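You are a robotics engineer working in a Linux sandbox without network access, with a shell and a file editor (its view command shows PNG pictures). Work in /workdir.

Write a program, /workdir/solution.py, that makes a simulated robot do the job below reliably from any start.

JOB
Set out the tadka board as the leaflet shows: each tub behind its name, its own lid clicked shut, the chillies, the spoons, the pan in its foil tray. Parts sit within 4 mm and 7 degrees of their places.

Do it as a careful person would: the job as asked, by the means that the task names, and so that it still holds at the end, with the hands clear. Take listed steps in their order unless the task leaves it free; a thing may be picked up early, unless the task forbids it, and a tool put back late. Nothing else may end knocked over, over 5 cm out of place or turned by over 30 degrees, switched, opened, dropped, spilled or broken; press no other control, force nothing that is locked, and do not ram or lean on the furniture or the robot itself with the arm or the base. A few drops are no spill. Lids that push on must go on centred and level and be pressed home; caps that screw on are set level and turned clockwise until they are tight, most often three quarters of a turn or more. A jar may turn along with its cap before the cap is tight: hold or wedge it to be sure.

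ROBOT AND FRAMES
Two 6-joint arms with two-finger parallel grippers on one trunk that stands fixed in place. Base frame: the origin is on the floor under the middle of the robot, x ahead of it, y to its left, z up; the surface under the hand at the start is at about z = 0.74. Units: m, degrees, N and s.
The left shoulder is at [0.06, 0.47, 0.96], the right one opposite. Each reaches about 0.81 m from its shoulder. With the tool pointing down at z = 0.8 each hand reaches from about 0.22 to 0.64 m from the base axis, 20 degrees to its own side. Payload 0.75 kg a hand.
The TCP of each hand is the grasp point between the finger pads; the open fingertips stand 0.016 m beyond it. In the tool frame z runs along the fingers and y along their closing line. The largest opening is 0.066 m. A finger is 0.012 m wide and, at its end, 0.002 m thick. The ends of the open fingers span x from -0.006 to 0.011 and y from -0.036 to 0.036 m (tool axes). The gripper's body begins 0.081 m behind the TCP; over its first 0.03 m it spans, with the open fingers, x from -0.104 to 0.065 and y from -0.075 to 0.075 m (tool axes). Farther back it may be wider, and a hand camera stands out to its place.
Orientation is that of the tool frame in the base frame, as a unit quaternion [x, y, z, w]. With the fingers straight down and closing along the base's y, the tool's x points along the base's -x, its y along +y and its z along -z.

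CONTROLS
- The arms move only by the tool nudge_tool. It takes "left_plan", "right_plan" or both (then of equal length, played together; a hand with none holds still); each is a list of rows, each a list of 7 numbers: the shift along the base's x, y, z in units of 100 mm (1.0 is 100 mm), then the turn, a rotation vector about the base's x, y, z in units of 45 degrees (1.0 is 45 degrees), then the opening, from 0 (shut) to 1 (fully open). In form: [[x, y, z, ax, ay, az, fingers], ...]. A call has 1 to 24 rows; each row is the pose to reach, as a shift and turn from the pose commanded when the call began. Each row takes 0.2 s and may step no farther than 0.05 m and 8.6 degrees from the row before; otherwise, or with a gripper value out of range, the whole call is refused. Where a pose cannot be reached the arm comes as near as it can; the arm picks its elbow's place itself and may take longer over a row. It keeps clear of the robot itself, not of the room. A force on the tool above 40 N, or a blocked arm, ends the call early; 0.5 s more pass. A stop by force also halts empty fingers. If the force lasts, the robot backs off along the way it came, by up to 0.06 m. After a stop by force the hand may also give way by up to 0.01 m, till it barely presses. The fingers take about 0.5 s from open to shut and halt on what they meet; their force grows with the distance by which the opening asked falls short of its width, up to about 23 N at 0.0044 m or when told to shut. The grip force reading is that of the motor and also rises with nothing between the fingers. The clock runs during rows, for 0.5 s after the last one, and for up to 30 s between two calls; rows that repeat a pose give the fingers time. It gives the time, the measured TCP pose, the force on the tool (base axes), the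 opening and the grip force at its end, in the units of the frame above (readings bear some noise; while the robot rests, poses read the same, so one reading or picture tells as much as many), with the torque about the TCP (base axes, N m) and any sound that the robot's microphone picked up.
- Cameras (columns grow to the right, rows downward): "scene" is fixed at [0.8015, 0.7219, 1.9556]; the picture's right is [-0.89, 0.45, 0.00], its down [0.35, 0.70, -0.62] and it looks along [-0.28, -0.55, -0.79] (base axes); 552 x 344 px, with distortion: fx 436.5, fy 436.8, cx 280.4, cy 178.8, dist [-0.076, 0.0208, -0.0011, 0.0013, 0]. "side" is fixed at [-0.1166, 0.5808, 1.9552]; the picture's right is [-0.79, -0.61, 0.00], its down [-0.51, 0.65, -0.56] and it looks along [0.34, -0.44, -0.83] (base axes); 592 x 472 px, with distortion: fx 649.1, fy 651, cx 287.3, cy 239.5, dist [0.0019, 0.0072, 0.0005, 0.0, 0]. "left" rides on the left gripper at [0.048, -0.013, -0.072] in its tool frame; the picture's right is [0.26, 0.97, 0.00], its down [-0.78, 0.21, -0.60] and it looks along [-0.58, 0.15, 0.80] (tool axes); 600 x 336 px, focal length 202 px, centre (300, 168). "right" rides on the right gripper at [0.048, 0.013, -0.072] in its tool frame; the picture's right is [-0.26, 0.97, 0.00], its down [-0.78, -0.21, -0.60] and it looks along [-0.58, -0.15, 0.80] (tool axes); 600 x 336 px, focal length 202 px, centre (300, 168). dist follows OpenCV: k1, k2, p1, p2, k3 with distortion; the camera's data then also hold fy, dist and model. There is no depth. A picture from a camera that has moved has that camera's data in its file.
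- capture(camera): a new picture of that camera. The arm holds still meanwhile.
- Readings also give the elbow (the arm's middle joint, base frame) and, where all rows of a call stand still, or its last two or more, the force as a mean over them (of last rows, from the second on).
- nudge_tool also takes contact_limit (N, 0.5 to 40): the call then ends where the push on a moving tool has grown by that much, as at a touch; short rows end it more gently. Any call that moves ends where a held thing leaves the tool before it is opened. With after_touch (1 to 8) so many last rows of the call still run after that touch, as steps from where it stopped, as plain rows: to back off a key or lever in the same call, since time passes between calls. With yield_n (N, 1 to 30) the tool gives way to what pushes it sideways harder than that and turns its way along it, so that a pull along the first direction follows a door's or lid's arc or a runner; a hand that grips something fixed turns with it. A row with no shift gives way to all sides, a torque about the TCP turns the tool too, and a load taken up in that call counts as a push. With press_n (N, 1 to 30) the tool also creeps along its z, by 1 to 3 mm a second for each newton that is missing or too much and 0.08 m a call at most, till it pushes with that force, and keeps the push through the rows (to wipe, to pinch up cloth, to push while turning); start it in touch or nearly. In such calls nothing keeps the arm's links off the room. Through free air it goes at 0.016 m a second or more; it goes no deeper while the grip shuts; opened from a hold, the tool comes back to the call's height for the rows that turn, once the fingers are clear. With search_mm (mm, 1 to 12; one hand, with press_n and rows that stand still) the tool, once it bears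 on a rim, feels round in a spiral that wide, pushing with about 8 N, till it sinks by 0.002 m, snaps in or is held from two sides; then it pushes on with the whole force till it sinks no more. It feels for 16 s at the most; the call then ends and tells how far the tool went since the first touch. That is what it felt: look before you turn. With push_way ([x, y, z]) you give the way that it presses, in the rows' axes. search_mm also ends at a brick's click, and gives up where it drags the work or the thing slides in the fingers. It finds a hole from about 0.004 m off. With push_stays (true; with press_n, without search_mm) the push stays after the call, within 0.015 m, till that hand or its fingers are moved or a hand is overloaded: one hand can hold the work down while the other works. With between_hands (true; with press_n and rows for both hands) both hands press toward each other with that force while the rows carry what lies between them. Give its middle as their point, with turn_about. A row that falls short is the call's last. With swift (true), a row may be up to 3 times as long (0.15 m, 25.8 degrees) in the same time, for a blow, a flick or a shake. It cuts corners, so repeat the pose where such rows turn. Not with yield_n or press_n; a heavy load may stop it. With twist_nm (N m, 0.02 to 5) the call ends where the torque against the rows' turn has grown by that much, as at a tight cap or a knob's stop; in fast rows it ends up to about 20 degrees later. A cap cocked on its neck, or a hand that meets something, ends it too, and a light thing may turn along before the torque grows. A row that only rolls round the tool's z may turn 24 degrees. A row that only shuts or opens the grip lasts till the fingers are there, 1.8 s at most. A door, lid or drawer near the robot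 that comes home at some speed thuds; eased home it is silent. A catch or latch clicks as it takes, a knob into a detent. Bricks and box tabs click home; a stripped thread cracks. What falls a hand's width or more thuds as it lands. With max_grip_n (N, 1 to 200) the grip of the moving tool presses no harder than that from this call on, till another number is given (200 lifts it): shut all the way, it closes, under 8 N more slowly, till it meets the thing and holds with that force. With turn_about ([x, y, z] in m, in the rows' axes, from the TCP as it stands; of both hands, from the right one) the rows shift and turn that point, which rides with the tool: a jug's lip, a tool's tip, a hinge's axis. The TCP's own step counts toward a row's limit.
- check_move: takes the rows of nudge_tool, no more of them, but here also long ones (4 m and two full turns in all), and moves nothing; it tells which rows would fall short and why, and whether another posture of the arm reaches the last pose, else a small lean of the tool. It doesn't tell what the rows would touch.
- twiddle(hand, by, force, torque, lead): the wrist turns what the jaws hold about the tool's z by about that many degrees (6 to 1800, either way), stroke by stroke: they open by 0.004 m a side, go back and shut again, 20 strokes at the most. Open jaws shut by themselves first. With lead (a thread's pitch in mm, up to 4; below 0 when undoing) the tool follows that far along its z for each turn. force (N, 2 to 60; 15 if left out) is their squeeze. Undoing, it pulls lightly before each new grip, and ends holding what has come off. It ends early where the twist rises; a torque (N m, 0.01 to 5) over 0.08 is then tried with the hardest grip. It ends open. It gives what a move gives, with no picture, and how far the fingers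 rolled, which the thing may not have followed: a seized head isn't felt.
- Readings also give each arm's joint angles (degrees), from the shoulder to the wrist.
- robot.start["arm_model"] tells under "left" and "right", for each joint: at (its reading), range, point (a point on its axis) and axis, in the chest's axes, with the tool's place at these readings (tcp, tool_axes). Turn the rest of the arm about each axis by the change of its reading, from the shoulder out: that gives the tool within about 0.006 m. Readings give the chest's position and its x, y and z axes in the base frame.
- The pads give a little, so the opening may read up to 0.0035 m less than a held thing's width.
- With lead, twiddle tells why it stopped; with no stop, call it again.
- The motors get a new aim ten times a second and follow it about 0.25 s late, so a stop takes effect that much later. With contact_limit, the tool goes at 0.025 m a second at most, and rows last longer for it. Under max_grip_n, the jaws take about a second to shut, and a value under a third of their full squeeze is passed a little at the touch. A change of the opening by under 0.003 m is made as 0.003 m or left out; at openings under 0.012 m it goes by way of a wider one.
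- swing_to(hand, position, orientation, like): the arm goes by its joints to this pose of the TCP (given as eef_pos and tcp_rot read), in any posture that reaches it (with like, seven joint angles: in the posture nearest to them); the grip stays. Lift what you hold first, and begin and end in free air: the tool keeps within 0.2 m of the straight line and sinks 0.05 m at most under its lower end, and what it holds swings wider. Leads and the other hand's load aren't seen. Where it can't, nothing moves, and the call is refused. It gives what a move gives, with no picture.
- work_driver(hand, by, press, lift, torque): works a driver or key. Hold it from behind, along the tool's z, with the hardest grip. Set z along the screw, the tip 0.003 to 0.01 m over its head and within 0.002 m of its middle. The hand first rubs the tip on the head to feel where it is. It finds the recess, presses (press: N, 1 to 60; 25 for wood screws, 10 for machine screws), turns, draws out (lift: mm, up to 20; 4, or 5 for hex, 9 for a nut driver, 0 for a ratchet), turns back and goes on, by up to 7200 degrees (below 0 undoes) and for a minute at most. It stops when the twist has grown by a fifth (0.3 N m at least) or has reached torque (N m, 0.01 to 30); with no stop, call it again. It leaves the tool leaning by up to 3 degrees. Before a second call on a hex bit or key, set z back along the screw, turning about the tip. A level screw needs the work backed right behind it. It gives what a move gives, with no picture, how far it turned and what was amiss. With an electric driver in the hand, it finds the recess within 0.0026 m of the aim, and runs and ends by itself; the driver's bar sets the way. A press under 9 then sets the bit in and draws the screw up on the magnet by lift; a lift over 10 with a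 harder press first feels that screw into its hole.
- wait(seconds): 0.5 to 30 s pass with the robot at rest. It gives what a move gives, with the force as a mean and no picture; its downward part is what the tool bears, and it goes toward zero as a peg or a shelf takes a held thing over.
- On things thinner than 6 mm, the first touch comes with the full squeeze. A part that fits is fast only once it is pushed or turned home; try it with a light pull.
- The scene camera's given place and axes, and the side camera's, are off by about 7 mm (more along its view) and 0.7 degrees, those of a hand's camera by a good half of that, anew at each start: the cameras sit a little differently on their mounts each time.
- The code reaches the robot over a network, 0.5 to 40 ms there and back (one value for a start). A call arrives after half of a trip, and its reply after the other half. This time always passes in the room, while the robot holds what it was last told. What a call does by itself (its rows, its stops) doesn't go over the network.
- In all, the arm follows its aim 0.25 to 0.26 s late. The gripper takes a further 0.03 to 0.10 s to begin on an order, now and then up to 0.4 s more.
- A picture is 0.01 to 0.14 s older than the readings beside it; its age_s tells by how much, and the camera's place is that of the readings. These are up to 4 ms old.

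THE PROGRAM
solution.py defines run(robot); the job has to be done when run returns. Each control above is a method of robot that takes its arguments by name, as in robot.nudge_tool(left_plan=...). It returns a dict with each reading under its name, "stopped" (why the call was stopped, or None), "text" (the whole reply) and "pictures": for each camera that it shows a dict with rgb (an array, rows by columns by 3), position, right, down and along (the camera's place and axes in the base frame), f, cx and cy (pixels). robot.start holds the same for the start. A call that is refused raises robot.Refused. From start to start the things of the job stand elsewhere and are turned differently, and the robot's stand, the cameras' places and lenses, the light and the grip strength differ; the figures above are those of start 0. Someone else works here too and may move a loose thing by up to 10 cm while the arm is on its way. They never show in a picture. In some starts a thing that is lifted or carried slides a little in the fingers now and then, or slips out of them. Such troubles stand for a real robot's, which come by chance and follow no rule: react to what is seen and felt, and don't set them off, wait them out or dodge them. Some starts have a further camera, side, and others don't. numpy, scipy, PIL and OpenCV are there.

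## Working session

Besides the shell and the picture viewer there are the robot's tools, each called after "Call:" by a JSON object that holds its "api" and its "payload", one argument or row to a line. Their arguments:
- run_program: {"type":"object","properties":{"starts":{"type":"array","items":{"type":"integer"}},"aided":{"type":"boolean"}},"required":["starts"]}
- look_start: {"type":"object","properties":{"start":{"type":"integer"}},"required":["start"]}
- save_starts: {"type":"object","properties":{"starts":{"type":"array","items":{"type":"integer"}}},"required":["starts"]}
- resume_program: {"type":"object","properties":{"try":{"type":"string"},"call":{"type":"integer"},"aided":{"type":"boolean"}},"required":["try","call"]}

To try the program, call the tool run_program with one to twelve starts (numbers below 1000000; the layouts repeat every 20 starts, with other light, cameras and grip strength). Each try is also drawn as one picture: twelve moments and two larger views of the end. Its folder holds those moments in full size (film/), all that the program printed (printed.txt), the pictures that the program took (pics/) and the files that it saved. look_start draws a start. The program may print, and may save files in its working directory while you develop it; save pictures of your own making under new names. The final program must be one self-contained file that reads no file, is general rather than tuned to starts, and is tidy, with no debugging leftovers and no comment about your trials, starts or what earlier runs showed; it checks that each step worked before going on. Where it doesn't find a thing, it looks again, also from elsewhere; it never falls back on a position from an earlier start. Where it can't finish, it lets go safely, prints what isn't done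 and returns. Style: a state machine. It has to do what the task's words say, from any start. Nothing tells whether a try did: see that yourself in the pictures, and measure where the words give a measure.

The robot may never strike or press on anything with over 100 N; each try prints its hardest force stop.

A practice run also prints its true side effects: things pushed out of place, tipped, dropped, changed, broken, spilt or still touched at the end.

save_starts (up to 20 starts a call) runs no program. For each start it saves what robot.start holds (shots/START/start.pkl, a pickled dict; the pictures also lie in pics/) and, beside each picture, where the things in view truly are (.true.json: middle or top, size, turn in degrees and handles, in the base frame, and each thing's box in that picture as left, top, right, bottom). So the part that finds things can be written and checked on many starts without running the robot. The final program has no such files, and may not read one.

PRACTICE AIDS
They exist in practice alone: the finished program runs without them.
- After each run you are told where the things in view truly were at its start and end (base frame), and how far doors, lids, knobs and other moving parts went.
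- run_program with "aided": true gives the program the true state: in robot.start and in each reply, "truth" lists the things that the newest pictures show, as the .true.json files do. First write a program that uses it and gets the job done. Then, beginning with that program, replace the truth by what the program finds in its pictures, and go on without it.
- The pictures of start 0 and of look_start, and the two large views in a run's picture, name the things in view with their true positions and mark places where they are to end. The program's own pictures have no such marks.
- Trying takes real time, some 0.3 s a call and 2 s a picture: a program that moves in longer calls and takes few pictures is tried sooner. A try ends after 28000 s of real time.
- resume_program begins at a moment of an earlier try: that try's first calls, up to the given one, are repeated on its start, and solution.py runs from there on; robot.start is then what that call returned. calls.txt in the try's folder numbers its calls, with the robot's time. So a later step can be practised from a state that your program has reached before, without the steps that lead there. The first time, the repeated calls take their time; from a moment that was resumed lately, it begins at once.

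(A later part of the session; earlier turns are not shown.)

```bash
cd /workdir/dev; sed -n 60,100p util.py; cat drops.py; grep -n -A25 "DROPPED small" ../runs/081_start180/log.txt | cut -c1-170 | head -40
```

```text
        for _ in range(6):
            e=r-J@s; W=J.T/(1+(e/sc)**2)/(4*sc*sc); H=W@J+np.eye(len(x)); s=np.linalg.solve(H,W@r-u)
        x=x+s*sd
    if not quiet: print('n',len(r),'median |e|',np.median(abs(e)).round(3),'in .8',(abs(e)<.8).mean().round(2))
    return x,np.sqrt(np.diag(np.linalg.inv(H)))*sd
def views(run,tag=None):
    rec,cal=load_cal(run); out=[]
    for r,c in zip(rec,captures(run)):
        if tag is None or r[0]==tag:
            v=View(c[2],cal.camera(r[1],r[2]),r[1],r[2]); v.tool=cal.tool(r[1],r[2]); v.name=c[0]; v.truth=c[4]; cover_fingers(v,v.tool,r[3]); out.append(v)
    return out
def upright(im): return np.ascontiguousarray(im[::-1,::-1])
def closeup(v,p,size,px=400,gamma=.8,up=UP):
    """a virtual camera aimed at p; returns the picture and a function that projects into it"""
    p=np.array(p,float); z=unit(p-v.eye); x=unit(np.cross(z,up)); y=np.cross(z,x); f=px*norm(p-v.eye)/size; R=np.array([x,y,z]).T
    g=(np.stack(np.meshgrid(np.arange(px),np.arange(px)),-1)-px/2)/f; P=v.eye+np.concatenate([g,np.ones((px,px,1))],-1)@R.T
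    im=(255*(v.sample(v.rgb,v.project(P),cv2.INTER_CUBIC,cv2.BORDER_CONSTANT).clip(0,255)/255)**gamma).astype(np.uint8)
    def proj(Q): l=(np.asarray(Q)-v.eye)@R; return l[...,:2]/l[...,2:]*f+px/2
    return im,proj
def planeview(v,T,x0,x1,y0,y1,k=4,gamma=.8,grid=10):
    """the picture laid on the xy plane of T (mm), y up"""
    X,Y=np.meshgrid(np.arange(x0*k,x1*k)/k,np.arange(y1*k,y0*k,-1)/k); P=apply(T,np.stack([X,Y,0*X],-1)*MM)
    im=(255*(np.clip(v.sample(v.rgb,v.project(P),cv2.INTER_CUBIC,cv2.BORDER_CONSTANT),0,255)/255)**gamma).astype(np.uint8)
    if grid:
        o=im.copy()
        for t in range(-400,400,grid):
            c=(255,0,0) if t%50==0 else (0,200,0); cv2.line(o,(int((t-x0)*k),0),(int((t-x0)*k),9999),c); cv2.line(o,(0,int((y1-t)*k)),(9999,int((y1-t)*k)),c)
        im=cv2.addWeighted(im,.75,o,.25,0)
        for t in range(-400,400,50): cv2.putText(im,str(t),(int((t-x0)*k),12),0,.4,(0,0,255)); cv2.putText(im,str(t),(2,int((y1-t)*k)),0,.4,(0,0,255))
    return im
COL=dict(ghee='yellow',hing='green',cumin='red',mustard='black',garlic='white',turmeric='blue')
def make(name):
    if 'tub' in name: return Tub(COL[name.split()[0]])
    if 'lid' in name: return Lid(Tub(name.split()[0]))
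    if 'chilli' in name: return Chilli(name,GROOVES[0])
    if 'spoon' in name: return Spoon(name,*dict(large=(SLOTS[0],129.7,20.7,15),medium=(SLOTS[1],117.6,14.4,10.3),small=(SLOTS[2],106.2,9,6))[name.split()[0]])
    if 'foil' in name: return Foil()
    if 'pan' in name: return Pan(Foil())
def truth_pose(t):
    c=np.array(t['centre']); R=rot_z(t['yaw']*DEG); n=t['name']
    if 'spoon' in n:
"""drops.py RUNprefix: how dropped things landed and what became of them"""
import pickle,glob,re,sys,numpy as np,collections
rows=[]
for d in sorted(glob.glob(f'/workdir/runs/{sys.argv[1]}*')):
    L=pickle.load(open(d+'/log.pkl','rb')); lines=open(d+'/log.txt').read().split('\n')
    for i,l in enumerate(lines):
        m=re.match(r'  DROPPED (.*?) #(\d+) (\[.*\])',l)
        if not m: continue
        p,c=m.group(1),int(m.group(2)); z=np.array(m.group(3).strip('[]').split(),float); T=None
        for n,k,r in L[c+1:c+14]:
            ts=[t for t in r.get('truth') or [] if all(w in t['name'] for w in p.split()['chilli' in p:])]
            if ts and n=='capture': T=min(ts,key=lambda t:np.hypot(*(np.array(t['centre'][:2])*1000-z[:2]))) ; 
        ev=collections.Counter(); cur=None
        for l2 in lines[i:]:
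            h=re.match(r'([A-Z_]+) (.*?) ?#',l2)
            if h: cur=h.group(2); ev[h.group(1)]+=cur==p
            elif cur==p and '!!' in l2: ev[l2.split(None,2)[2][:14]]+=1
            elif cur==p and l2.startswith('  search '+p): ev['none' if 'None' in l2 else 'found']+=1
        rows.append((p.split()[-1],d[-3:],p.split()[0],'z%.0f'%z[2],T and '%s y%.0f t%.0f'%((np.array(T['centre'])*1000).round().astype(int),T['yaw'],T['tilt']),' '.join(f'{k}{v}' for k,v in ev.items() if v and k not in('PLAN','RECOVER','CARRY','CHECK','FIND','dropped','SET_DOWN','PRESS'))))
for r in sorted(rows): print(*r)
203:  DROPPED small spoon #449 [559. 176. 890.] w 0
204-RECOVER small spoon #449 t714
205-  LOST small spoon
206-FIND small spoon #449 t714
207-  search small spoon [477. 129. 740.] tilt 77
208-  missing ['cumin tub'] cpu 1
209-PLAN large spoon #455 t722
210-  left head 7->-2 lean 46 off 0mm 0d cpu 0.1
211-APPROACH large spoon #455 t722
212-  refit large spoon p127 ok 0.97/149 change r[-0.2  0.2 -3.1] s[-1.8 -0.6  0.7] 
213-GRASP large spoon #457 t727
214-  w 10.1 g 32.6
215-  DROPPED large spoon #464 [569. 228. 804.] w 0
216-RECOVER large spoon #464 t736
217-  LOST large spoon
218-FIND large spoon #467 t740
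219-  search large spoon [586. 218. 743.] tilt 90
220-  missing ['cumin tub'] cpu 6
221-PLAN small spoon #473 t749
222-  !! Setback no grasp will do
223-RECOVER small spoon #473 t749
224-PLAN large spoon #473 t749
225-  !! Setback no grasp will do
226-RECOVER large spoon #473 t749
227-PLAN small spoon #473 t749
228-  !! Setback no grasp will do
```

```bash
cd /workdir/dev; sed -n 100,130p util.py; cat > t_sp2.py <<'EOF'
from util import *
cases=pickle.load(open('spcases.pkl','rb')); ims=[]
for run,k in cases[:12]:
    R,L,F=rec(run); S=pickle.load(open(f'/workdir/runs/{run}/snap.pkl','rb')); j=snap(run,k); p=j.part
    T=None
    for n,a,r in L[:S[k][0]+1]:
        for t in r.get('truth') or []:
            if t['name']==p.name or p.name in t['name']: T=t
    ns=[n for n in range(S[k][1]-9,S[k][1]) if R[n]['part']==p.name and R[n]['held'] is None]
    c=np.array(T['centre']); vs=[vw(run,n+1) for n in ns]
    v=min(vs,key=lambda v:norm(v.project(c[None])[0]-(300,168))+1000*(v.camera[:3,2]@(c-v.eye)<0))
    im=canvas(v,1); dots(im,v.project(p.shape(apply(inverse(p.place),v.eye)).placed(p.place).points)[::3],1); dots(im,v.project(c[None]),1,(255,0,255),3)
    im=cv2.resize(im,None,fx=.8,fy=.8,interpolation=cv2.INTER_AREA)
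    text(im,f"{run[-3:]} {p.name} {(c*1000).round()} t{T['tilt']:.0f}"); ims.append(im)
print(T)
sheet('p',ims,3)
EOF
python3 t_sp2.py
```

```text
    if 'spoon' in n:
        if t['tilt']>45: R=R@rot_x(-t['tilt']*DEG)
        return pose(c-R@[0,t['size'][1]/2-.001,t['size'][2]/2],R)
    return pose(c-R@[.0475 if 'pan' in n else 0,0,t['size'][2]/2],R)
def overlay(v,th,place,size,px=300,solids=()):
    c=apply(place,np.vstack(th.clouds).mean(0) if not isinstance(th,Pan) else [.04,0,.03]); im,proj=closeup(v,c,size,px)
    o=th.shape(apply(inverse(place),v.eye)).placed(place); o=o[v.sees(o.points,solids)]
    if len(o):
        off,_=find_edges(v,o,1.5)
        for p,e in zip(proj(o.points),off): cv2.circle(im,tuple(np.rint(p).astype(int).tolist()),1,(0,255,0) if abs(e)<.9 else (255,0,255),-1)
    return im
def fit_shape(items,x0,sd,reaches=(6,4,3,2,1.5),thr=.04):
    """items(x) -> list of (view, outline in world); counts may vary with x"""
    x=np.array(x0,float); x0=x.copy(); sd=np.array(sd,float)
    for reach in reaches:
        M=[]
        for v,o in items(x):
            o=o[v.sees(o.points)]; off,ac=find_edges(v,o,reach); ok=np.isfinite(off); M.append((v.project(o.points)+off[:,None]*ac)[ok])
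        def res(x):
            r=[]
            for (v,o),m in zip(items(x),M):
                if not len(m): continue
                p,n=v.normals(o); j=((m[:,None]-p)**2).sum(-1).argmin(1); r.append(((m-p[j])*n[j]).sum(1))
            return np.concatenate(r)
        r=res(x); J=np.array([np.clip(res(x-d)-res(x+d),-1,1)/.1 for d in np.diag(sd*.05)]).T
        u=(x-x0)/sd; s=np.zeros(len(x)); sc=max(.4,reach/4)
        for _ in range(6):
            e=r-J@s; W=J.T/(1+(e/sc)**2)/(4*sc*sc); H=W@J+np.eye(len(x)); s=np.linalg.solve(H,W@r-u)
        x=x+s*sd
    print('n',len(r),'median |e|',np.median(abs(e)).round(3),'in .9',(abs(e)<.9).mean().round(2))
    return x,np.sqrt(np.diag(np.linalg.inv(H)))*sdTraceback (most recent call last):
  File "/workdir/dev/t_sp2.py", line 10, in <module>
    c=np.array(T['centre']); vs=[vw(run,n+1) for n in ns]
               ~^^^^^^^^^^
TypeError: 'NoneType' object is not subscriptable
```

View /workdir/view/p.png

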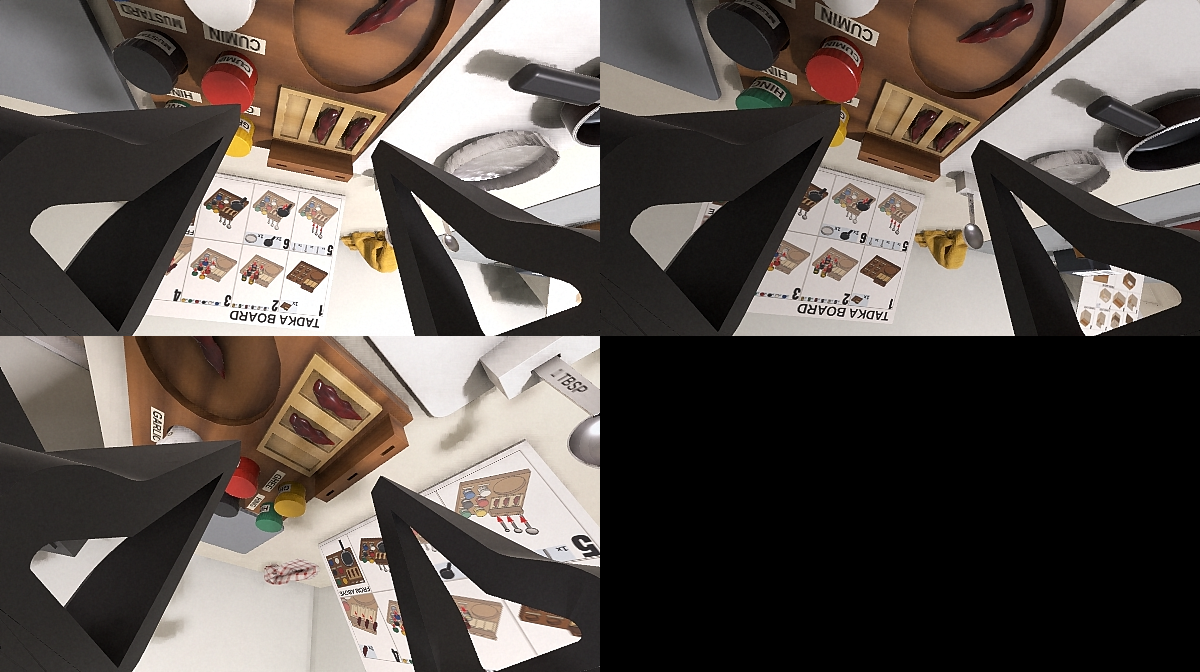

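```bash
cd /workdir/dev; sed -i "s/if t\['name'\]==p.name or p.name in t\['name'\]: T=t/if all(w in t['name'] for w in p.name.split()): T=t/" t_sp2.py; python3 t_sp2.py
```

```text
Traceback (most recent call last):
  File "/workdir/dev/t_sp2.py", line 11, in <module>
    v=min(vs,key=lambda v:norm(v.project(c[None])[0]-(300,168))+1000*(v.camera[:3,2]@(c-v.eye)<0))
ValueError: min() iterable argument is empty
```

```bash
cd /workdir/dev; sed -i "s/ns=\[n for n in range(S\[k\]\[1\]-9,S\[k\]\[1\]) if R\[n\]\['part'\]==p.name and R\[n\]\['held'\] is None\]/ns=[n for n in range(S[k][1]) if R[n]['part']==p.name and R[n]['held'] is None][-3:]/" t_sp2.py; grep -n "def vw" -A8 util.py lib.py | head -14; python3 t_sp2.py
```

```text
util.py:146:def vw(run,n,cal=None):
util.py-147-    R,L,F=rec(run); r=R[n-1]; p=dict(L[r['call']][2]['pictures'][r['hand']]); p['rgb']=cv2.imread(F[n-1-len(R)])[...,::-1].copy()
util.py-148-    v=View(p,r['camera'] if cal is None else cal.camera(r['hand'],r['q']),r['hand'],r['q']); v.tool=r['tool'] if cal is None else cal.tool(r['hand'],r['q']); v.r=r; v.n=n; v.width=r['width']; cover_fingers(v,v.tool,r['width']); return v
util.py-149-def snap(run,k):
util.py-150-    import io,zlib,lib
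util.py-151-    S=pickle.load(open(glob.glob(f'/workdir/runs/{run}*/snap.pkl')[0],'rb')); s=S[k]
util.py-152-    U=type('U',(pickle.Unpickler,),{'persistent_load':lambda s,p: None if p=='@robot' else p[1] if isinstance(p,tuple) else getattr(lib,p)})
util.py-153-    j=Job.__new__(Job); j.__dict__.update(U(io.BytesIO(zlib.decompress(s[3]))).load()); return j
util.py-154-def unroll(v,place,k=2,kz=3,gamma=.7,span=110):Traceback (most recent call last):
  File "/workdir/dev/t_sp2.py", line 10, in <module>
    c=np.array(T['centre']); vs=[vw(run,n+1) for n in ns]
                                 ~~^^^^^^^^^
  File "/workdir/dev/util.py", line 148, in vw
    v=View(p,r['camera'] if cal is None else cal.camera(r['hand'],r['q']),r['hand'],r['q']); v.tool=r['tool'] if cal is None else cal.tool(r['hand'],r['q']); v.r=r; v.n=n; v.width=r['width']; cover_fingers(v,v.tool,r['width']); return v
             ~^^^^^^^^^^
KeyError: 'camera'
```

```bash
cd /workdir/dev; sed -i "s/and R\[n\]\['held'\] is None\]\[-3:\]/and R[n]['held'] is None and 'camera' in R[n]][-3:]/" t_sp2.py; python3 t_sp2.py
```

```text
{'name': 'large ghee spoon', 'centre': [0.586, 0.111, 0.754], 'size': [0.042, 0.015, 0.13], 'yaw': -119.0, 'tilt': 97, 'foot_top_z': [0.738, 0.77]}
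```

View /workdir/view/p.png

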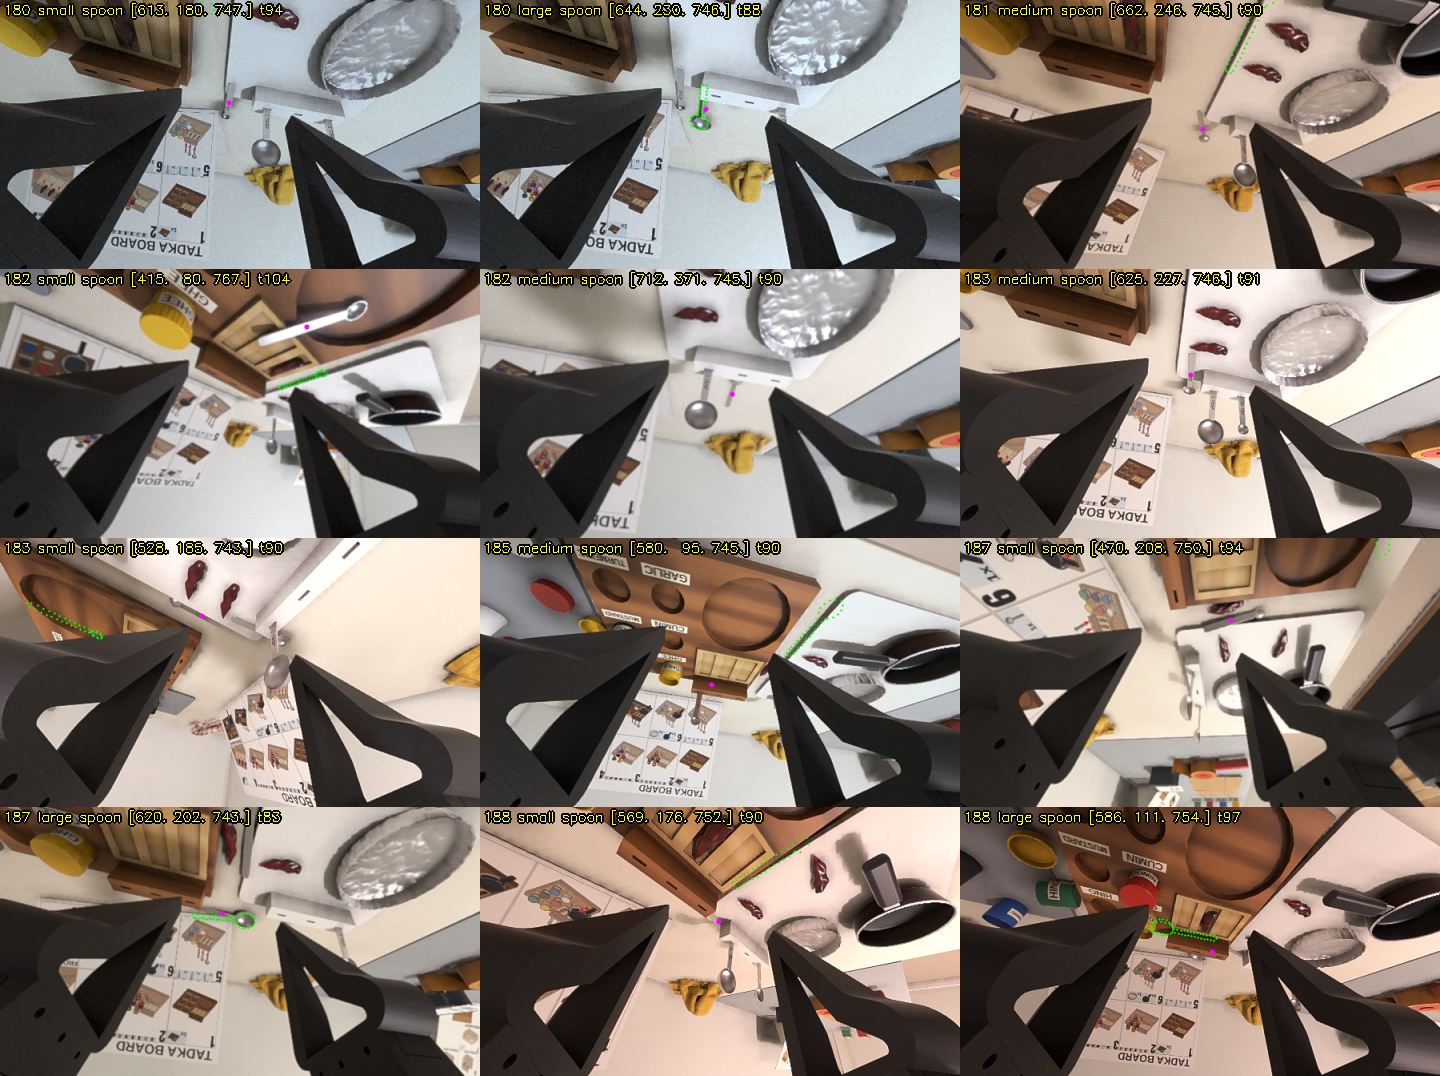

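```bash
cd /workdir/runs; grep -E "Slip|slipped" 07[4-9]_*/log.txt 080*/log.txt | cut -c1-110 | awk -F: '{print $1" "$2$3}' | sed 's/\/log.txt//' | sort | uniq -c | sort -k2 | head -60; grep -n "class Slip" -A3 ../src/30_arm.py; grep -n "Slip" ../src/30_arm.py
```

```text
      1 074_start47   !! Slip stopped in row 6 (left hand) the held thing left the tool; the commanded pose i
      1 074_start55   trace lower Setback('it has slipped out')
      1 074_start61   !! Slip stopped in row 6 (left hand) the held thing left the tool; the commanded pose i
      1 074_start74   !! Setback it has slipped out
      1 075_start82   !! Slip stopped in row 4 (left hand) the held thing left the tool; the commanded pose i
      1 075_start83   !! Setback it has slipped out
      1 075_start91   !! Setback it has slipped out
      1 075_start95   !! Slip stopped in row 5 (left hand) the held thing left the tool; the commanded pose i
      1 077_start129   !! Setback it has slipped out
      1 077_start129   !! Slip stopped in row 10 (right hand) the held thing left the tool; the commanded pos
      1 077_start132   !! Setback it has slipped out
      1 077_start134   !! Setback it has slipped out
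      2 079_start144   !! Slip stopped in row 1 (left hand) the held thing left the tool; the commanded pose 
202:class Slip(Setback):
203-    """The held thing has shifted in the fingers, or left them."""
204-
205-
202:class Slip(Setback):
272:            raise (Slip if "left the tool" in why else Setback)(why)
334:            with contextlib.suppress(Slip):
340:        with contextlib.suppress(Slip):
```

```bash
cd /workdir/runs; for f in 07[4-9]_*/log.txt; do grep -B6 "LOST" $f | grep -E "^(CARRY|SET_DOWN|GRASP)|!!|LOST" | tr '\n' '|' | cut -c1-330 | sed "s|^|${f%/log.txt} |" ; echo; done | grep -E "Slip|slipped"
```

```text
074_start47 SET_DOWN black lid #287 t391|  LOST black lid|SET_DOWN white lid #311 t434|  LOST white lid|  LOST black lid|  LOST black lid|  LOST black lid|  LOST black lid|  LOST black lid|  LOST black lid|  LOST black lid|  LOST black lid|GRASP medium spoon #534 t819|CARRY medium spoon #538 t827|  !! Slip stopped in row 6 (left hand): the 
074_start61 GRASP medium spoon #724 t912|CARRY medium spoon #728 t919|  !! Slip stopped in row 6 (left hand): the held thing left the tool; the commanded pose i|  LOST medium spoon|
075_start82   LOST garlic tub|  LOST black lid|  LOST black lid|  LOST black lid|  !! Setback no grasp will do|  !! Setback no grasp will do|  LOST black lid|  !! Setback no grasp will do|  !! Setback no grasp will do|  LOST black lid|GRASP pan #810 t1193|CARRY pan #814 t1199|  !! Slip stopped in row 4 (left hand): the held thing left the t
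075_start83   LOST left chilli|CARRY left chilli #854 t1032|SET_DOWN left chilli #855 t1034|  !! Setback it has slipped out|  LOST left chilli|
075_start91 GRASP yellow lid #202 t321|CARRY yellow lid #206 t326|  !! Setback it has slipped out|  LOST yellow lid|
075_start95 GRASP pan #1021 t1402|CARRY pan #1025 t1407|  !! Slip stopped in row 5 (left hand): the held thing left the tool; the commanded pose i|  LOST pan|
077_start129 GRASP white lid #342 t490|CARRY white lid #347 t496|  !! Slip stopped in row 10 (right hand): the held thing left the tool; the commanded pose|  LOST white lid|GRASP middle chilli #457 t650|CARRY middle chilli #462 t658|  !! Setback it has slipped out|  LOST middle chilli|
077_start132 GRASP foil tray #1076 t1487|CARRY foil tray #1116 t1533|  !! Setback it has slipped out|  LOST foil tray|  LOST right chilli|
077_start134 GRASP ghee tub #80 t181|CARRY ghee tub #87 t188|  !! Setback it has slipped out|  LOST ghee tub|
```

```bash
cd /workdir
python3 dev/build.py final; awk 'length>120{print FILENAME": "FNR": "length}' src/*.py; python3 -m pyflakes solution.py 2>&1 | head; python3 - <<'EOF'
import re,collections
s=open('/workdir/solution.py').read()
w=collections.Counter(re.findall(r'[A-Za-z_]\w*',s))
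names=set(re.findall(r'def (\w+)',s))|set(re.findall(r'class (\w+)',s))|set(re.findall(r'\b([A-Z][A-Z_]{2,})\b',s))|set(re.findall(r'self\.(\w+)',s))
print([n for n in names if w[n]==1])
EOF
head -40 solution.py; wc solution.py
```

```text
src/10_geometry.py: 186: 121
src/50_plan.py: 31: 122
src/60_job.py: 122: 123
python3.13: No module named pyflakes
['coax', '__getitem__', 'survey', 'align', 'untangle', 'finish', 'INTER_LINEAR', 'INTER_AREA', 'BORDER_REPLICATE', 'FONT_HERSHEY_SIMPLEX', '__len__', 'recover', 'inspect', 'set_down', 'bring_board', 'levelled']
"""Sets out the tadka board: tubs, lids, chillies, spoons, then the foil tray and the pan.

Everything is found with the hand cameras, which also keep the soft arms calibrated against the
board. The state machine in Job takes one part at a time through find, plan, approach, grasp, carry,
set down, press and check, and goes back as far as needed whenever a step has not worked.
"""
import collections
import contextlib
import enum
import itertools
import math
from dataclasses import dataclass, field

import cv2
import numpy as np
from scipy.ndimage import gaussian_filter
from scipy.spatial.transform import Rotation

# ----------------------------------------------------------------------------------------------
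# Poses are 4 x 4 matrices in the base frame; lengths are in metres and angles in radians.
# ----------------------------------------------------------------------------------------------
MM = 0.001
DEG = math.pi / 180
UP = np.array([0.0, 0.0, 1.0])
NO_PUSH = np.zeros(3)


def rot_x(a):
    c, s = math.cos(a), math.sin(a)
    return np.array([[1.0, 0, 0], [0, c, -s], [0, s, c]])


def rot_y(a):
    c, s = math.cos(a), math.sin(a)
    return np.array([[c, 0, s], [0, 1.0, 0], [-s, 0, c]])


def rot_z(a):
    c, s = math.cos(a), math.sin(a)
    return np.array([[c, -s, 0], [s, c, 0], [0, 0, 1.0]])
  2558  14701 124444 solution.py
```

```bash
cd /workdir; cat src/30_arm.py | sed -n 105,371p
```

```text
            normal, pull = self.information.copy(), self.information @ (self.prior - self.state)
            for hand, q, mount_only, camera, information in self.sightings:
                landmark = self.tool(hand, q) if mount_only else self.board
                miss = twist_between(self.camera(hand, q), landmark @ camera)
                trust = 1 / max(1.0, miss @ information @ miss / 20) if round_ else 1.0
                jacobian = self.camera_jacobian(hand, q, mount_only)
                normal += trust * jacobian.T @ information @ jacobian
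                pull += trust * jacobian.T @ information @ miss
            self.covariance = np.linalg.inv(normal)
            self.state = self.state + self.covariance @ pull


class Servo:
    """Tracks the pose that an arm is told to hold, and how far each joint sags and trails behind it."""
    SAG = np.array([0.0, -1.0, -0.5, 0.0, 0.25, 0.0]) * DEG
    PLAY = np.array([0.1, 0.76, 0.47, 0.15, 0.2, 0.11]) * DEG
    STILL = 0.1 * DEG
    STIFFNESS = np.array([43.0, 265.0, 227.0, 10.0, 37.0, 10.0])

    def __init__(self, hand, q):
        self.hand = hand
        self.sag, self.play = self.SAG.copy(), self.PLAY.copy()
        self.aim = forward(hand, q + self.sag)[0]
        self.covariance = np.diag(np.r_[[0.7 * DEG] * 3, [4 * MM] * 3, 0.5 * self.PLAY, 0.2 * self.PLAY] ** 2)

    def aim_for(self, q, change):
        """What to ask for so that the joints, moving by `change`, come to rest at q."""
        return forward(self.hand, q + self.sag + self.play * np.clip(change / self.STILL, -1, 1))[0]

    def bend(self, q, push):
        """How far the joints give when the tool pushes with this force."""
        return push @ forward(self.hand, q)[1][3:] / self.STIFFNESS

    def loosen(self, sag=0.0, aim=0.0):
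        self.covariance += np.diag(np.r_[np.zeros(3), [aim] * 3, sag * self.PLAY, np.zeros(6)] ** 2)

    def lose_track(self, q):
        self.aim = forward(self.hand, q + self.sag)[0]
        self.loosen(aim=6 * MM)

    def learn(self, q, change, travel):
        """Takes in where the joints came to rest in free air after a last move by `change`."""
        self.loosen(sag=0.05 + 0.7 * math.sqrt(travel))
        lag = joints_for(self.hand, self.aim) - q - self.sag
        moved = np.abs(change) > 1.5 * self.STILL
        way = np.where(moved, np.sign(change), np.sign(lag))
        taut = moved | (np.abs(lag) > self.play)
        if np.abs(lag).max() > 4 * DEG:
            self.lose_track(q)
            return
        if not taut.any():
            return
        per_twist = np.linalg.pinv(forward(self.hand, q)[1], 0.01)
        noise = per_twist @ spread(0.14 * DEG, 0.5 * MM) @ per_twist.T + np.eye(6) * (0.03 * DEG) ** 2
        jacobian = np.c_[-per_twist[:, :3] @ self.aim[:3, :3], -per_twist[:, 3:], np.eye(6), np.diag(way)]
        step, self.covariance = kalman(self.covariance, jacobian[taut], (lag - way * self.play)[taut],
                                       noise[np.ix_(taut, taut)])
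        self.aim = pose(self.aim[:3, 3] + step[3:6], self.aim[:3, :3] @ from_rotvec(step[:3]))
        self.sag = self.sag + step[6:12]
        self.play = np.clip(self.play + step[12:], 0.4 * self.PLAY, 2 * self.PLAY)


def heading_of(hand, tool):
    """The tool's heading, counted so that the wrist needn't pass its stop between two headings."""
    x, y, _ = tool[:3, 3] - shoulder(hand)
    outward = math.atan2(y, x)
    return outward + wrap(yaw_of(tool[:3, :3] @ rot_y(math.pi)) - outward)


def between(hand, first, second, share):
    """A pose on the straight way between two, with heading and lean changing evenly."""
    headings = [heading_of(hand, tool) for tool in (first, second)]
    leans = [pose(tool[:3, 3], rot_z(-heading) @ tool[:3, :3]) for tool, heading in zip((first, second), headings)]
    middle = blend(*leans, share)
    return pose(middle[:3, 3], rot_z(headings[0] + share * (headings[1] - headings[0])) @ middle[:3, :3])


def steps_along(hand, corners, stride):
    """Poses along the corners, at most a stride apart, that set out and arrive gently."""
    lengths = []
    for first, second in zip(corners, corners[1:]):
        turn = abs(heading_of(hand, second) - heading_of(hand, first))
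        turn += abs(tilt_of(second) - tilt_of(first))
        twist = twist_between(first, second)
        lengths.append(max(norm(twist[3:]) / stride, max(turn, norm(twist[:3])) / min(6 * DEG, 5 * stride)))
    steps = []
    for first, second, length in zip(corners, corners[1:], lengths):
        count = math.ceil(length + 1) if length > 1 else 1
        pace = np.minimum(1.0, 0.5 * np.minimum(np.arange(count) + 1, count - np.arange(count)))
        steps += [between(hand, first, second, share) for share in np.cumsum(pace) / pace.sum()]
    return steps


class Setback(Exception):
    """A step has not worked."""


class Slip(Setback):
    """The held thing has shifted in the fingers, or left them."""


class Arm:
    """One arm, moved in true coordinates."""

    def __init__(self, robot, hand, calibration):
        self.robot, self.hand, self.calibration = robot, hand, calibration
        self.clicked = False
        self.read(robot.start)
        self.servo = Servo(hand, self.q)
        self.opening = self.width

    def read(self, reply):
        side = -SIDES[self.hand]
        angles = np.radians(reply[self.hand + "_joint angles"])[[0, 1, 3, 4, 5, 6]] * [side, 1, 1, side, 1, side]
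        tool, jacobian = forward(self.hand, angles)
        weights = np.r_[[0.7] * 3, [12.0] * 3]
        jacobian, miss = jacobian * weights[:, None], twist_between(tool, read_tool(self.hand, reply)) * weights
        self.q = angles + np.linalg.solve(jacobian.T @ jacobian + np.eye(6), jacobian.T @ miss)
        self.width, self.grip = reply[self.hand + "_gripper_width"], reply[self.hand + "_grip_force"]
        self.reply = reply
        self.clicked |= any(sound in str(reply.get("heard")) for sound in ("snap", "click"))

    @property
    def tool(self):
        return self.calibration.tool(self.hand, self.q)

    def joints(self, tools):
        return self.calibration.joints(self.hand, np.asarray(tools))

    def can_follow(self, tools):
        joints = self.joints(tools)
        return slack(joints).min() > 0 and np.abs(np.diff(joints, axis=0)).max(initial=0) < 40 * DEG

    def aims_along(self, tools, push=NO_PUSH):
        joints = np.vstack([self.q, self.joints(tools)])
        changes = np.diff(joints, axis=0)
        for k in range(1, len(changes)):
            changes[k] += 0.7 * np.clip(changes[k - 1], -self.servo.STILL, self.servo.STILL)
        return [self.servo.aim_for(q + self.servo.bend(q, push), change)
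                for q, change in zip(joints[1:], changes)], changes[-1]

    def rows(self, aims):
        share = min(1.0, self.opening / FULL_OPENING)
        twists = [twist_between(self.servo.aim, aim) for aim in aims]
        return [np.r_[twist[3:] / 0.1, twist[:3] / (45 * DEG), share].tolist() for twist in twists]

    def send(self, aims, **options):
        """Plays the aims in as many calls as they need."""
        spaced = [self.servo.aim]
        for aim in aims:
            last, twist = spaced[-1], twist_between(spaced[-1], aim)
            count = 1 + int(max(norm(twist[:3]) / (8.4 * DEG), norm(twist[3:]) / 0.048))
            spaced += [blend(last, aim, (k + 1) / count) for k in range(count)]
        del spaced[0]
        while spaced:
            count = min(24, len(spaced))
            while norm(to_rotvec(spaced[count - 1][:3, :3] @ self.servo.aim[:3, :3].T)) > 140 * DEG:
                count -= 1
            batch, spaced = spaced[:count], spaced[count:]
            self.read(self.robot.nudge_tool(**{self.hand + "_plan": self.rows(batch)}, **options))
            self.servo.aim = batch[-1]
            self.check_reply()

    def check_reply(self):
        why = self.reply["stopped"] or "out of reach" * ("out of reach" in self.reply["text"])
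        if why:
            self.servo.lose_track(self.q)
            raise (Slip if "left the tool" in why else Setback)(why)

    def move(self, *corners, stride=0.03, free=True, push=NO_PUSH):
        """Goes along straight lines through the corners. Unless `free`, the tool may touch things."""
        before, tools = self.q, steps_along(self.hand, [self.tool, *corners], stride)
        aims, change = self.aims_along(tools, push)
        self.send(aims)
        if free:
            if len(tools) <= 2:
                change = (self.q - before) * ((self.q - before) * change > 0)
            self.servo.learn(self.q, change, np.abs(self.q - before).max())

    def settle(self, target, sideways=0.7 * MM, height=1.2 * MM, tries=4):
        """Corrects the tool till it rests at the target, and tells whether it does."""
        for left in range(tries, -1, -1):
            miss = twist_between(self.tool, target)
            if norm(miss[3:5]) < sideways and abs(miss[5]) < height and norm(miss[:3]) < 0.7 * DEG + sideways / 0.13:
                return True
            if left:
                self.move(target)
        return False

    def push_down(self, contact, force):
        """Presses straight down with about this force where the tool, at the pose `contact`, is borne."""
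        q = self.joints(contact)
        bend = self.servo.bend(q, -force * UP)
        aim = self.servo.aim_for(q + bend, bend)
        self.send([blend(self.servo.aim, aim, 0.5), aim])

    def relax(self):
        """Asks for the pose that the tool has, so that it stops pushing on what it touches."""
        self.send([self.servo.aim_for(self.q, np.zeros(6))])

    def within_reach(self, tool):
        """The pose, or one close by and no lower that is clear of the joints' stops and of the stretched arm."""
        steps = np.vstack([np.eye(6), -np.eye(6)[:5]]) * np.repeat([2 * DEG, 6 * MM], 3)
        for _ in range(10):
            if slack(self.joints(tool)) < LEAST_SLACK:
                tool = max((twisted(tool, step, tool[:3, 3]) for step in steps), key=lambda to: slack(self.joints(to)))
        return tool

    def limber_up(self):
        if slack(self.q) < LEAST_SLACK / 2:
            self.send([self.servo.aim_for(self.joints(self.within_reach(self.tool)), np.zeros(6))])

    def swing_home(self):
        """Goes back by its joints to where it stood at first."""
        home = {name: self.robot.start[f"{self.hand}_{reading}"] for name, reading in
                (("position", "eef_pos"), ("orientation", "tcp_rot"), ("like", "joint angles"))}
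        self.read(self.robot.swing_to(hand=self.hand, **home))
        self.servo.lose_track(self.q)

    def set_opening(self, opening, rows=1, **options):
        self.opening = opening
        self.send([self.servo.aim] * rows, **options)

    def nip(self, most, widest):
        """Closes on a thin wall again and again till it is just held, or proves too wide. The jaws stop up to a
        millimetre off what is asked, and squeeze with their whole force if the wall stops them much short of that."""
        wall = 4.5 * MM
        for attempt in range(36):
            opening = max(2.4 * MM, wall - (0.12 + 0.01 * attempt) * MM)
            with contextlib.suppress(Slip):
                self.set_opening((12 - attempt % 5) * MM, max_grip_n=200)
                self.set_opening(opening, rows=2)
            if self.grip > (1.4 if self.width > widest + 0.3 * MM else max(1.8, 2.8 - 0.06 * attempt)):
                break
            wall = (wall + self.width) / 2 if self.grip > 0.8 else min(wall, self.width)
        with contextlib.suppress(Slip):
            self.set_opening(opening, max_grip_n=most)

    def picture(self):
        return self.robot.capture(camera=self.hand)["pictures"][self.hand]

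    def view(self, picture, q):
        """A picture that was taken at these joint angles, with the fingers left out."""
        view = View(picture, self.calibration.camera(self.hand, q), self.hand, q)
        cover_fingers(view, self.calibration.tool(self.hand, q), self.width)
        return view

    def calibrate_mount(self, pictures):
        view, fit = fit_fingers(pictures, self.calibration.mounts[self.hand])
        view.hand, view.q = self.hand, self.q
        if fit.share > 0.6:
            self.calibration.learn(view, fit, mount_only=True)


def move_together(arms, paths):
    """Takes both tools along their paths in step."""
    aims = [arm.aims_along(path)[0] for arm, path in zip(arms, paths)]
    for first in range(0, len(aims[0]), 24):
        batches = [some[first:first + 24] for some in aims]
        reply = arms[0].robot.nudge_tool(**{arm.hand + "_plan": arm.rows(batch) for arm, batch in zip(arms, batches)})
        for arm, batch in zip(arms, batches):
            arm.read(reply)
            arm.servo.aim = batch[-1]
        if reply["stopped"]:
            for arm in arms:
                arm.servo.lose_track(arm.q)
            return
```

```bash
cd /workdir; grep -n "def levelled" -B2 -A5 src/*.py | cut -c1-150; sed -n 183,186p src/10_geometry.py; grep -nE "#" src/*.py | grep -v "# ---" | cut -c1-170 | head -50
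```

```text
src/10_geometry.py-105-
src/10_geometry.py-106-
src/10_geometry.py:107:def levelled(matrix, height):
src/10_geometry.py-108-    return pose([matrix[0, 3], matrix[1, 3], height], rot_z(yaw_of(matrix)))
src/10_geometry.py-109-
src/10_geometry.py-110-
src/10_geometry.py-111-def wrap(angle):
src/10_geometry.py-112-    return (angle + math.pi) % (2 * math.pi) - math.pi

def slack(joints):
    """How far the joints are from their stops, from the stretched arm and from the straight wrist."""
    return np.minimum((joints - JOINT_RANGE[0]) * SLACK_WEIGHTS[0], (JOINT_RANGE[1] - joints) * SLACK_WEIGHTS[1]).min(-1)
src/10_geometry.py:20:# Poses are 4 x 4 matrices in the base frame; lengths are in metres and angles in radians.
src/10_geometry.py:134:# Kinematics: waist, shoulder, elbow, forearm roll, wrist pitch, wrist roll.
src/20_vision.py:4:# Seeing: the known outline of a thing is fitted to the edges in the hand cameras' pictures.
src/20_vision.py:250:    # The edge's exact place is taken from the plain slope: the relative one leans to the darker side.
src/24_gripper.py:4:# The gripper, in the tool's frame. A finger's points are given for the shut finger on the +y side.
src/25_board.py:4:# The board. Its frame lies in the middle of its top face, x to its right and y to its back.
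src/26_things.py:4:# The things. Each has its frame in the middle of its foot, with z up as it stands in its place.
src/26_things.py:57:    clouds = ()                                 # its convex pieces
src/26_things.py:60:    typical_eye = UP                            # whence its outline is typical
src/26_things.py:61:    grain = 4 * MM                              # the step of a search for it
src/26_things.py:65:    seats = ()                                  # ways in which it may sit in its place, in the board's frame
src/26_things.py:66:    lookalikes = ()                             # turns, in degrees, that leave most of its outline the same
src/26_things.py:138:    girth, gape, squeeze = 0.0, 0.0, 12.0       # its width in the grip, the opening round it, the force
src/26_things.py:139:    girth_range = 9 * MM                        # by how much that width differs in a sound grasp
src/26_things.py:140:    socket = HOLE_DEPTH                         # how deep it goes into its place
src/26_things.py:141:    first_touch = 8 * MM                        # by how much the hand stays high if it lands on the rim
src/26_things.py:142:    stuck_above = 5.5 * MM                      # from what height above its place it counts as not in
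src/26_things.py:143:    drop = -2 * MM                              # how far above its place the hand aims to let go
src/26_things.py:144:    swivels = (0,)                              # by how many degrees the shutting fingers may turn it
src/26_things.py:348:    POKES = ((0, 7.4), (20, 6.8), (0, 6.6), (10, 6.6))          # degrees beside the low side, and mm high
src/30_arm.py:4:# The arms: where they truly are, and how to bring their soft joints to a pose.
src/40_find.py:4:# Finding a thing anywhere on the table.
src/50_plan.py:4:# Planning: which hand takes a thing by which grasp, and along which way it goes.
src/60_job.py:4:# The job, as a state machine.
src/60_job.py:27:# Places of the right tool (x, y, z, heading, lean) that between them show its half of the table.
src/60_job.py:73:    # Moving and looking -----------------------------------------------------------------------
src/60_job.py:148:    # Holding a part ---------------------------------------------------------------------------
src/60_job.py:256:    # The states -------------------------------------------------------------------------------
```

```bash
cd /workdir/dev; python3 - <<'EOF'
from ed import sub
sub('10_','''def levelled(matrix, height):
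    return pose([matrix[0, 3], matrix[1, 3], height], rot_z(yaw_of(matrix)))


''','')
sub('10_','''    return np.minimum((joints - JOINT_RANGE[0]) * SLACK_WEIGHTS[0], (JOINT_RANGE[1] - joints) * SLACK_WEIGHTS[1]).min(-1)''','''    above, below = (joints - JOINT_RANGE[0]) * SLACK_WEIGHTS[0], (JOINT_RANGE[1] - joints) * SLACK_WEIGHTS[1]
    return np.minimum(above, below).min(-1)''')
sub('50_','''        room = np.min([room_at(stage, *gripper, obstacles) for stage in (tools, backed(tools, 0.02), raised(tools, 0.03))]
''','''        stages = tools, backed(tools, 0.02), raised(tools, 0.03)
        room = np.min([room_at(stage, *gripper, obstacles) for stage in stages]
''')
sub('60_','''        return [view for side in (-1, 1) for view in self.look_at(point, outward + side * 45 * DEG, distance, (20, 30, 5))]''','''        return [view for turn in (-45, 45) for view in self.look_at(point, outward + turn * DEG, distance, (20, 30, 5))]''')
EOF
cd ..; python3 dev/build.py final; awk 'length>120{print FILENAME": "FNR": "length}' solution.py; python3 -c "import solution; print('ok')"; rm -rf src_v3; cp -r src src_v3; cp solution.py exp/final_A.py
```

```text
ok
```

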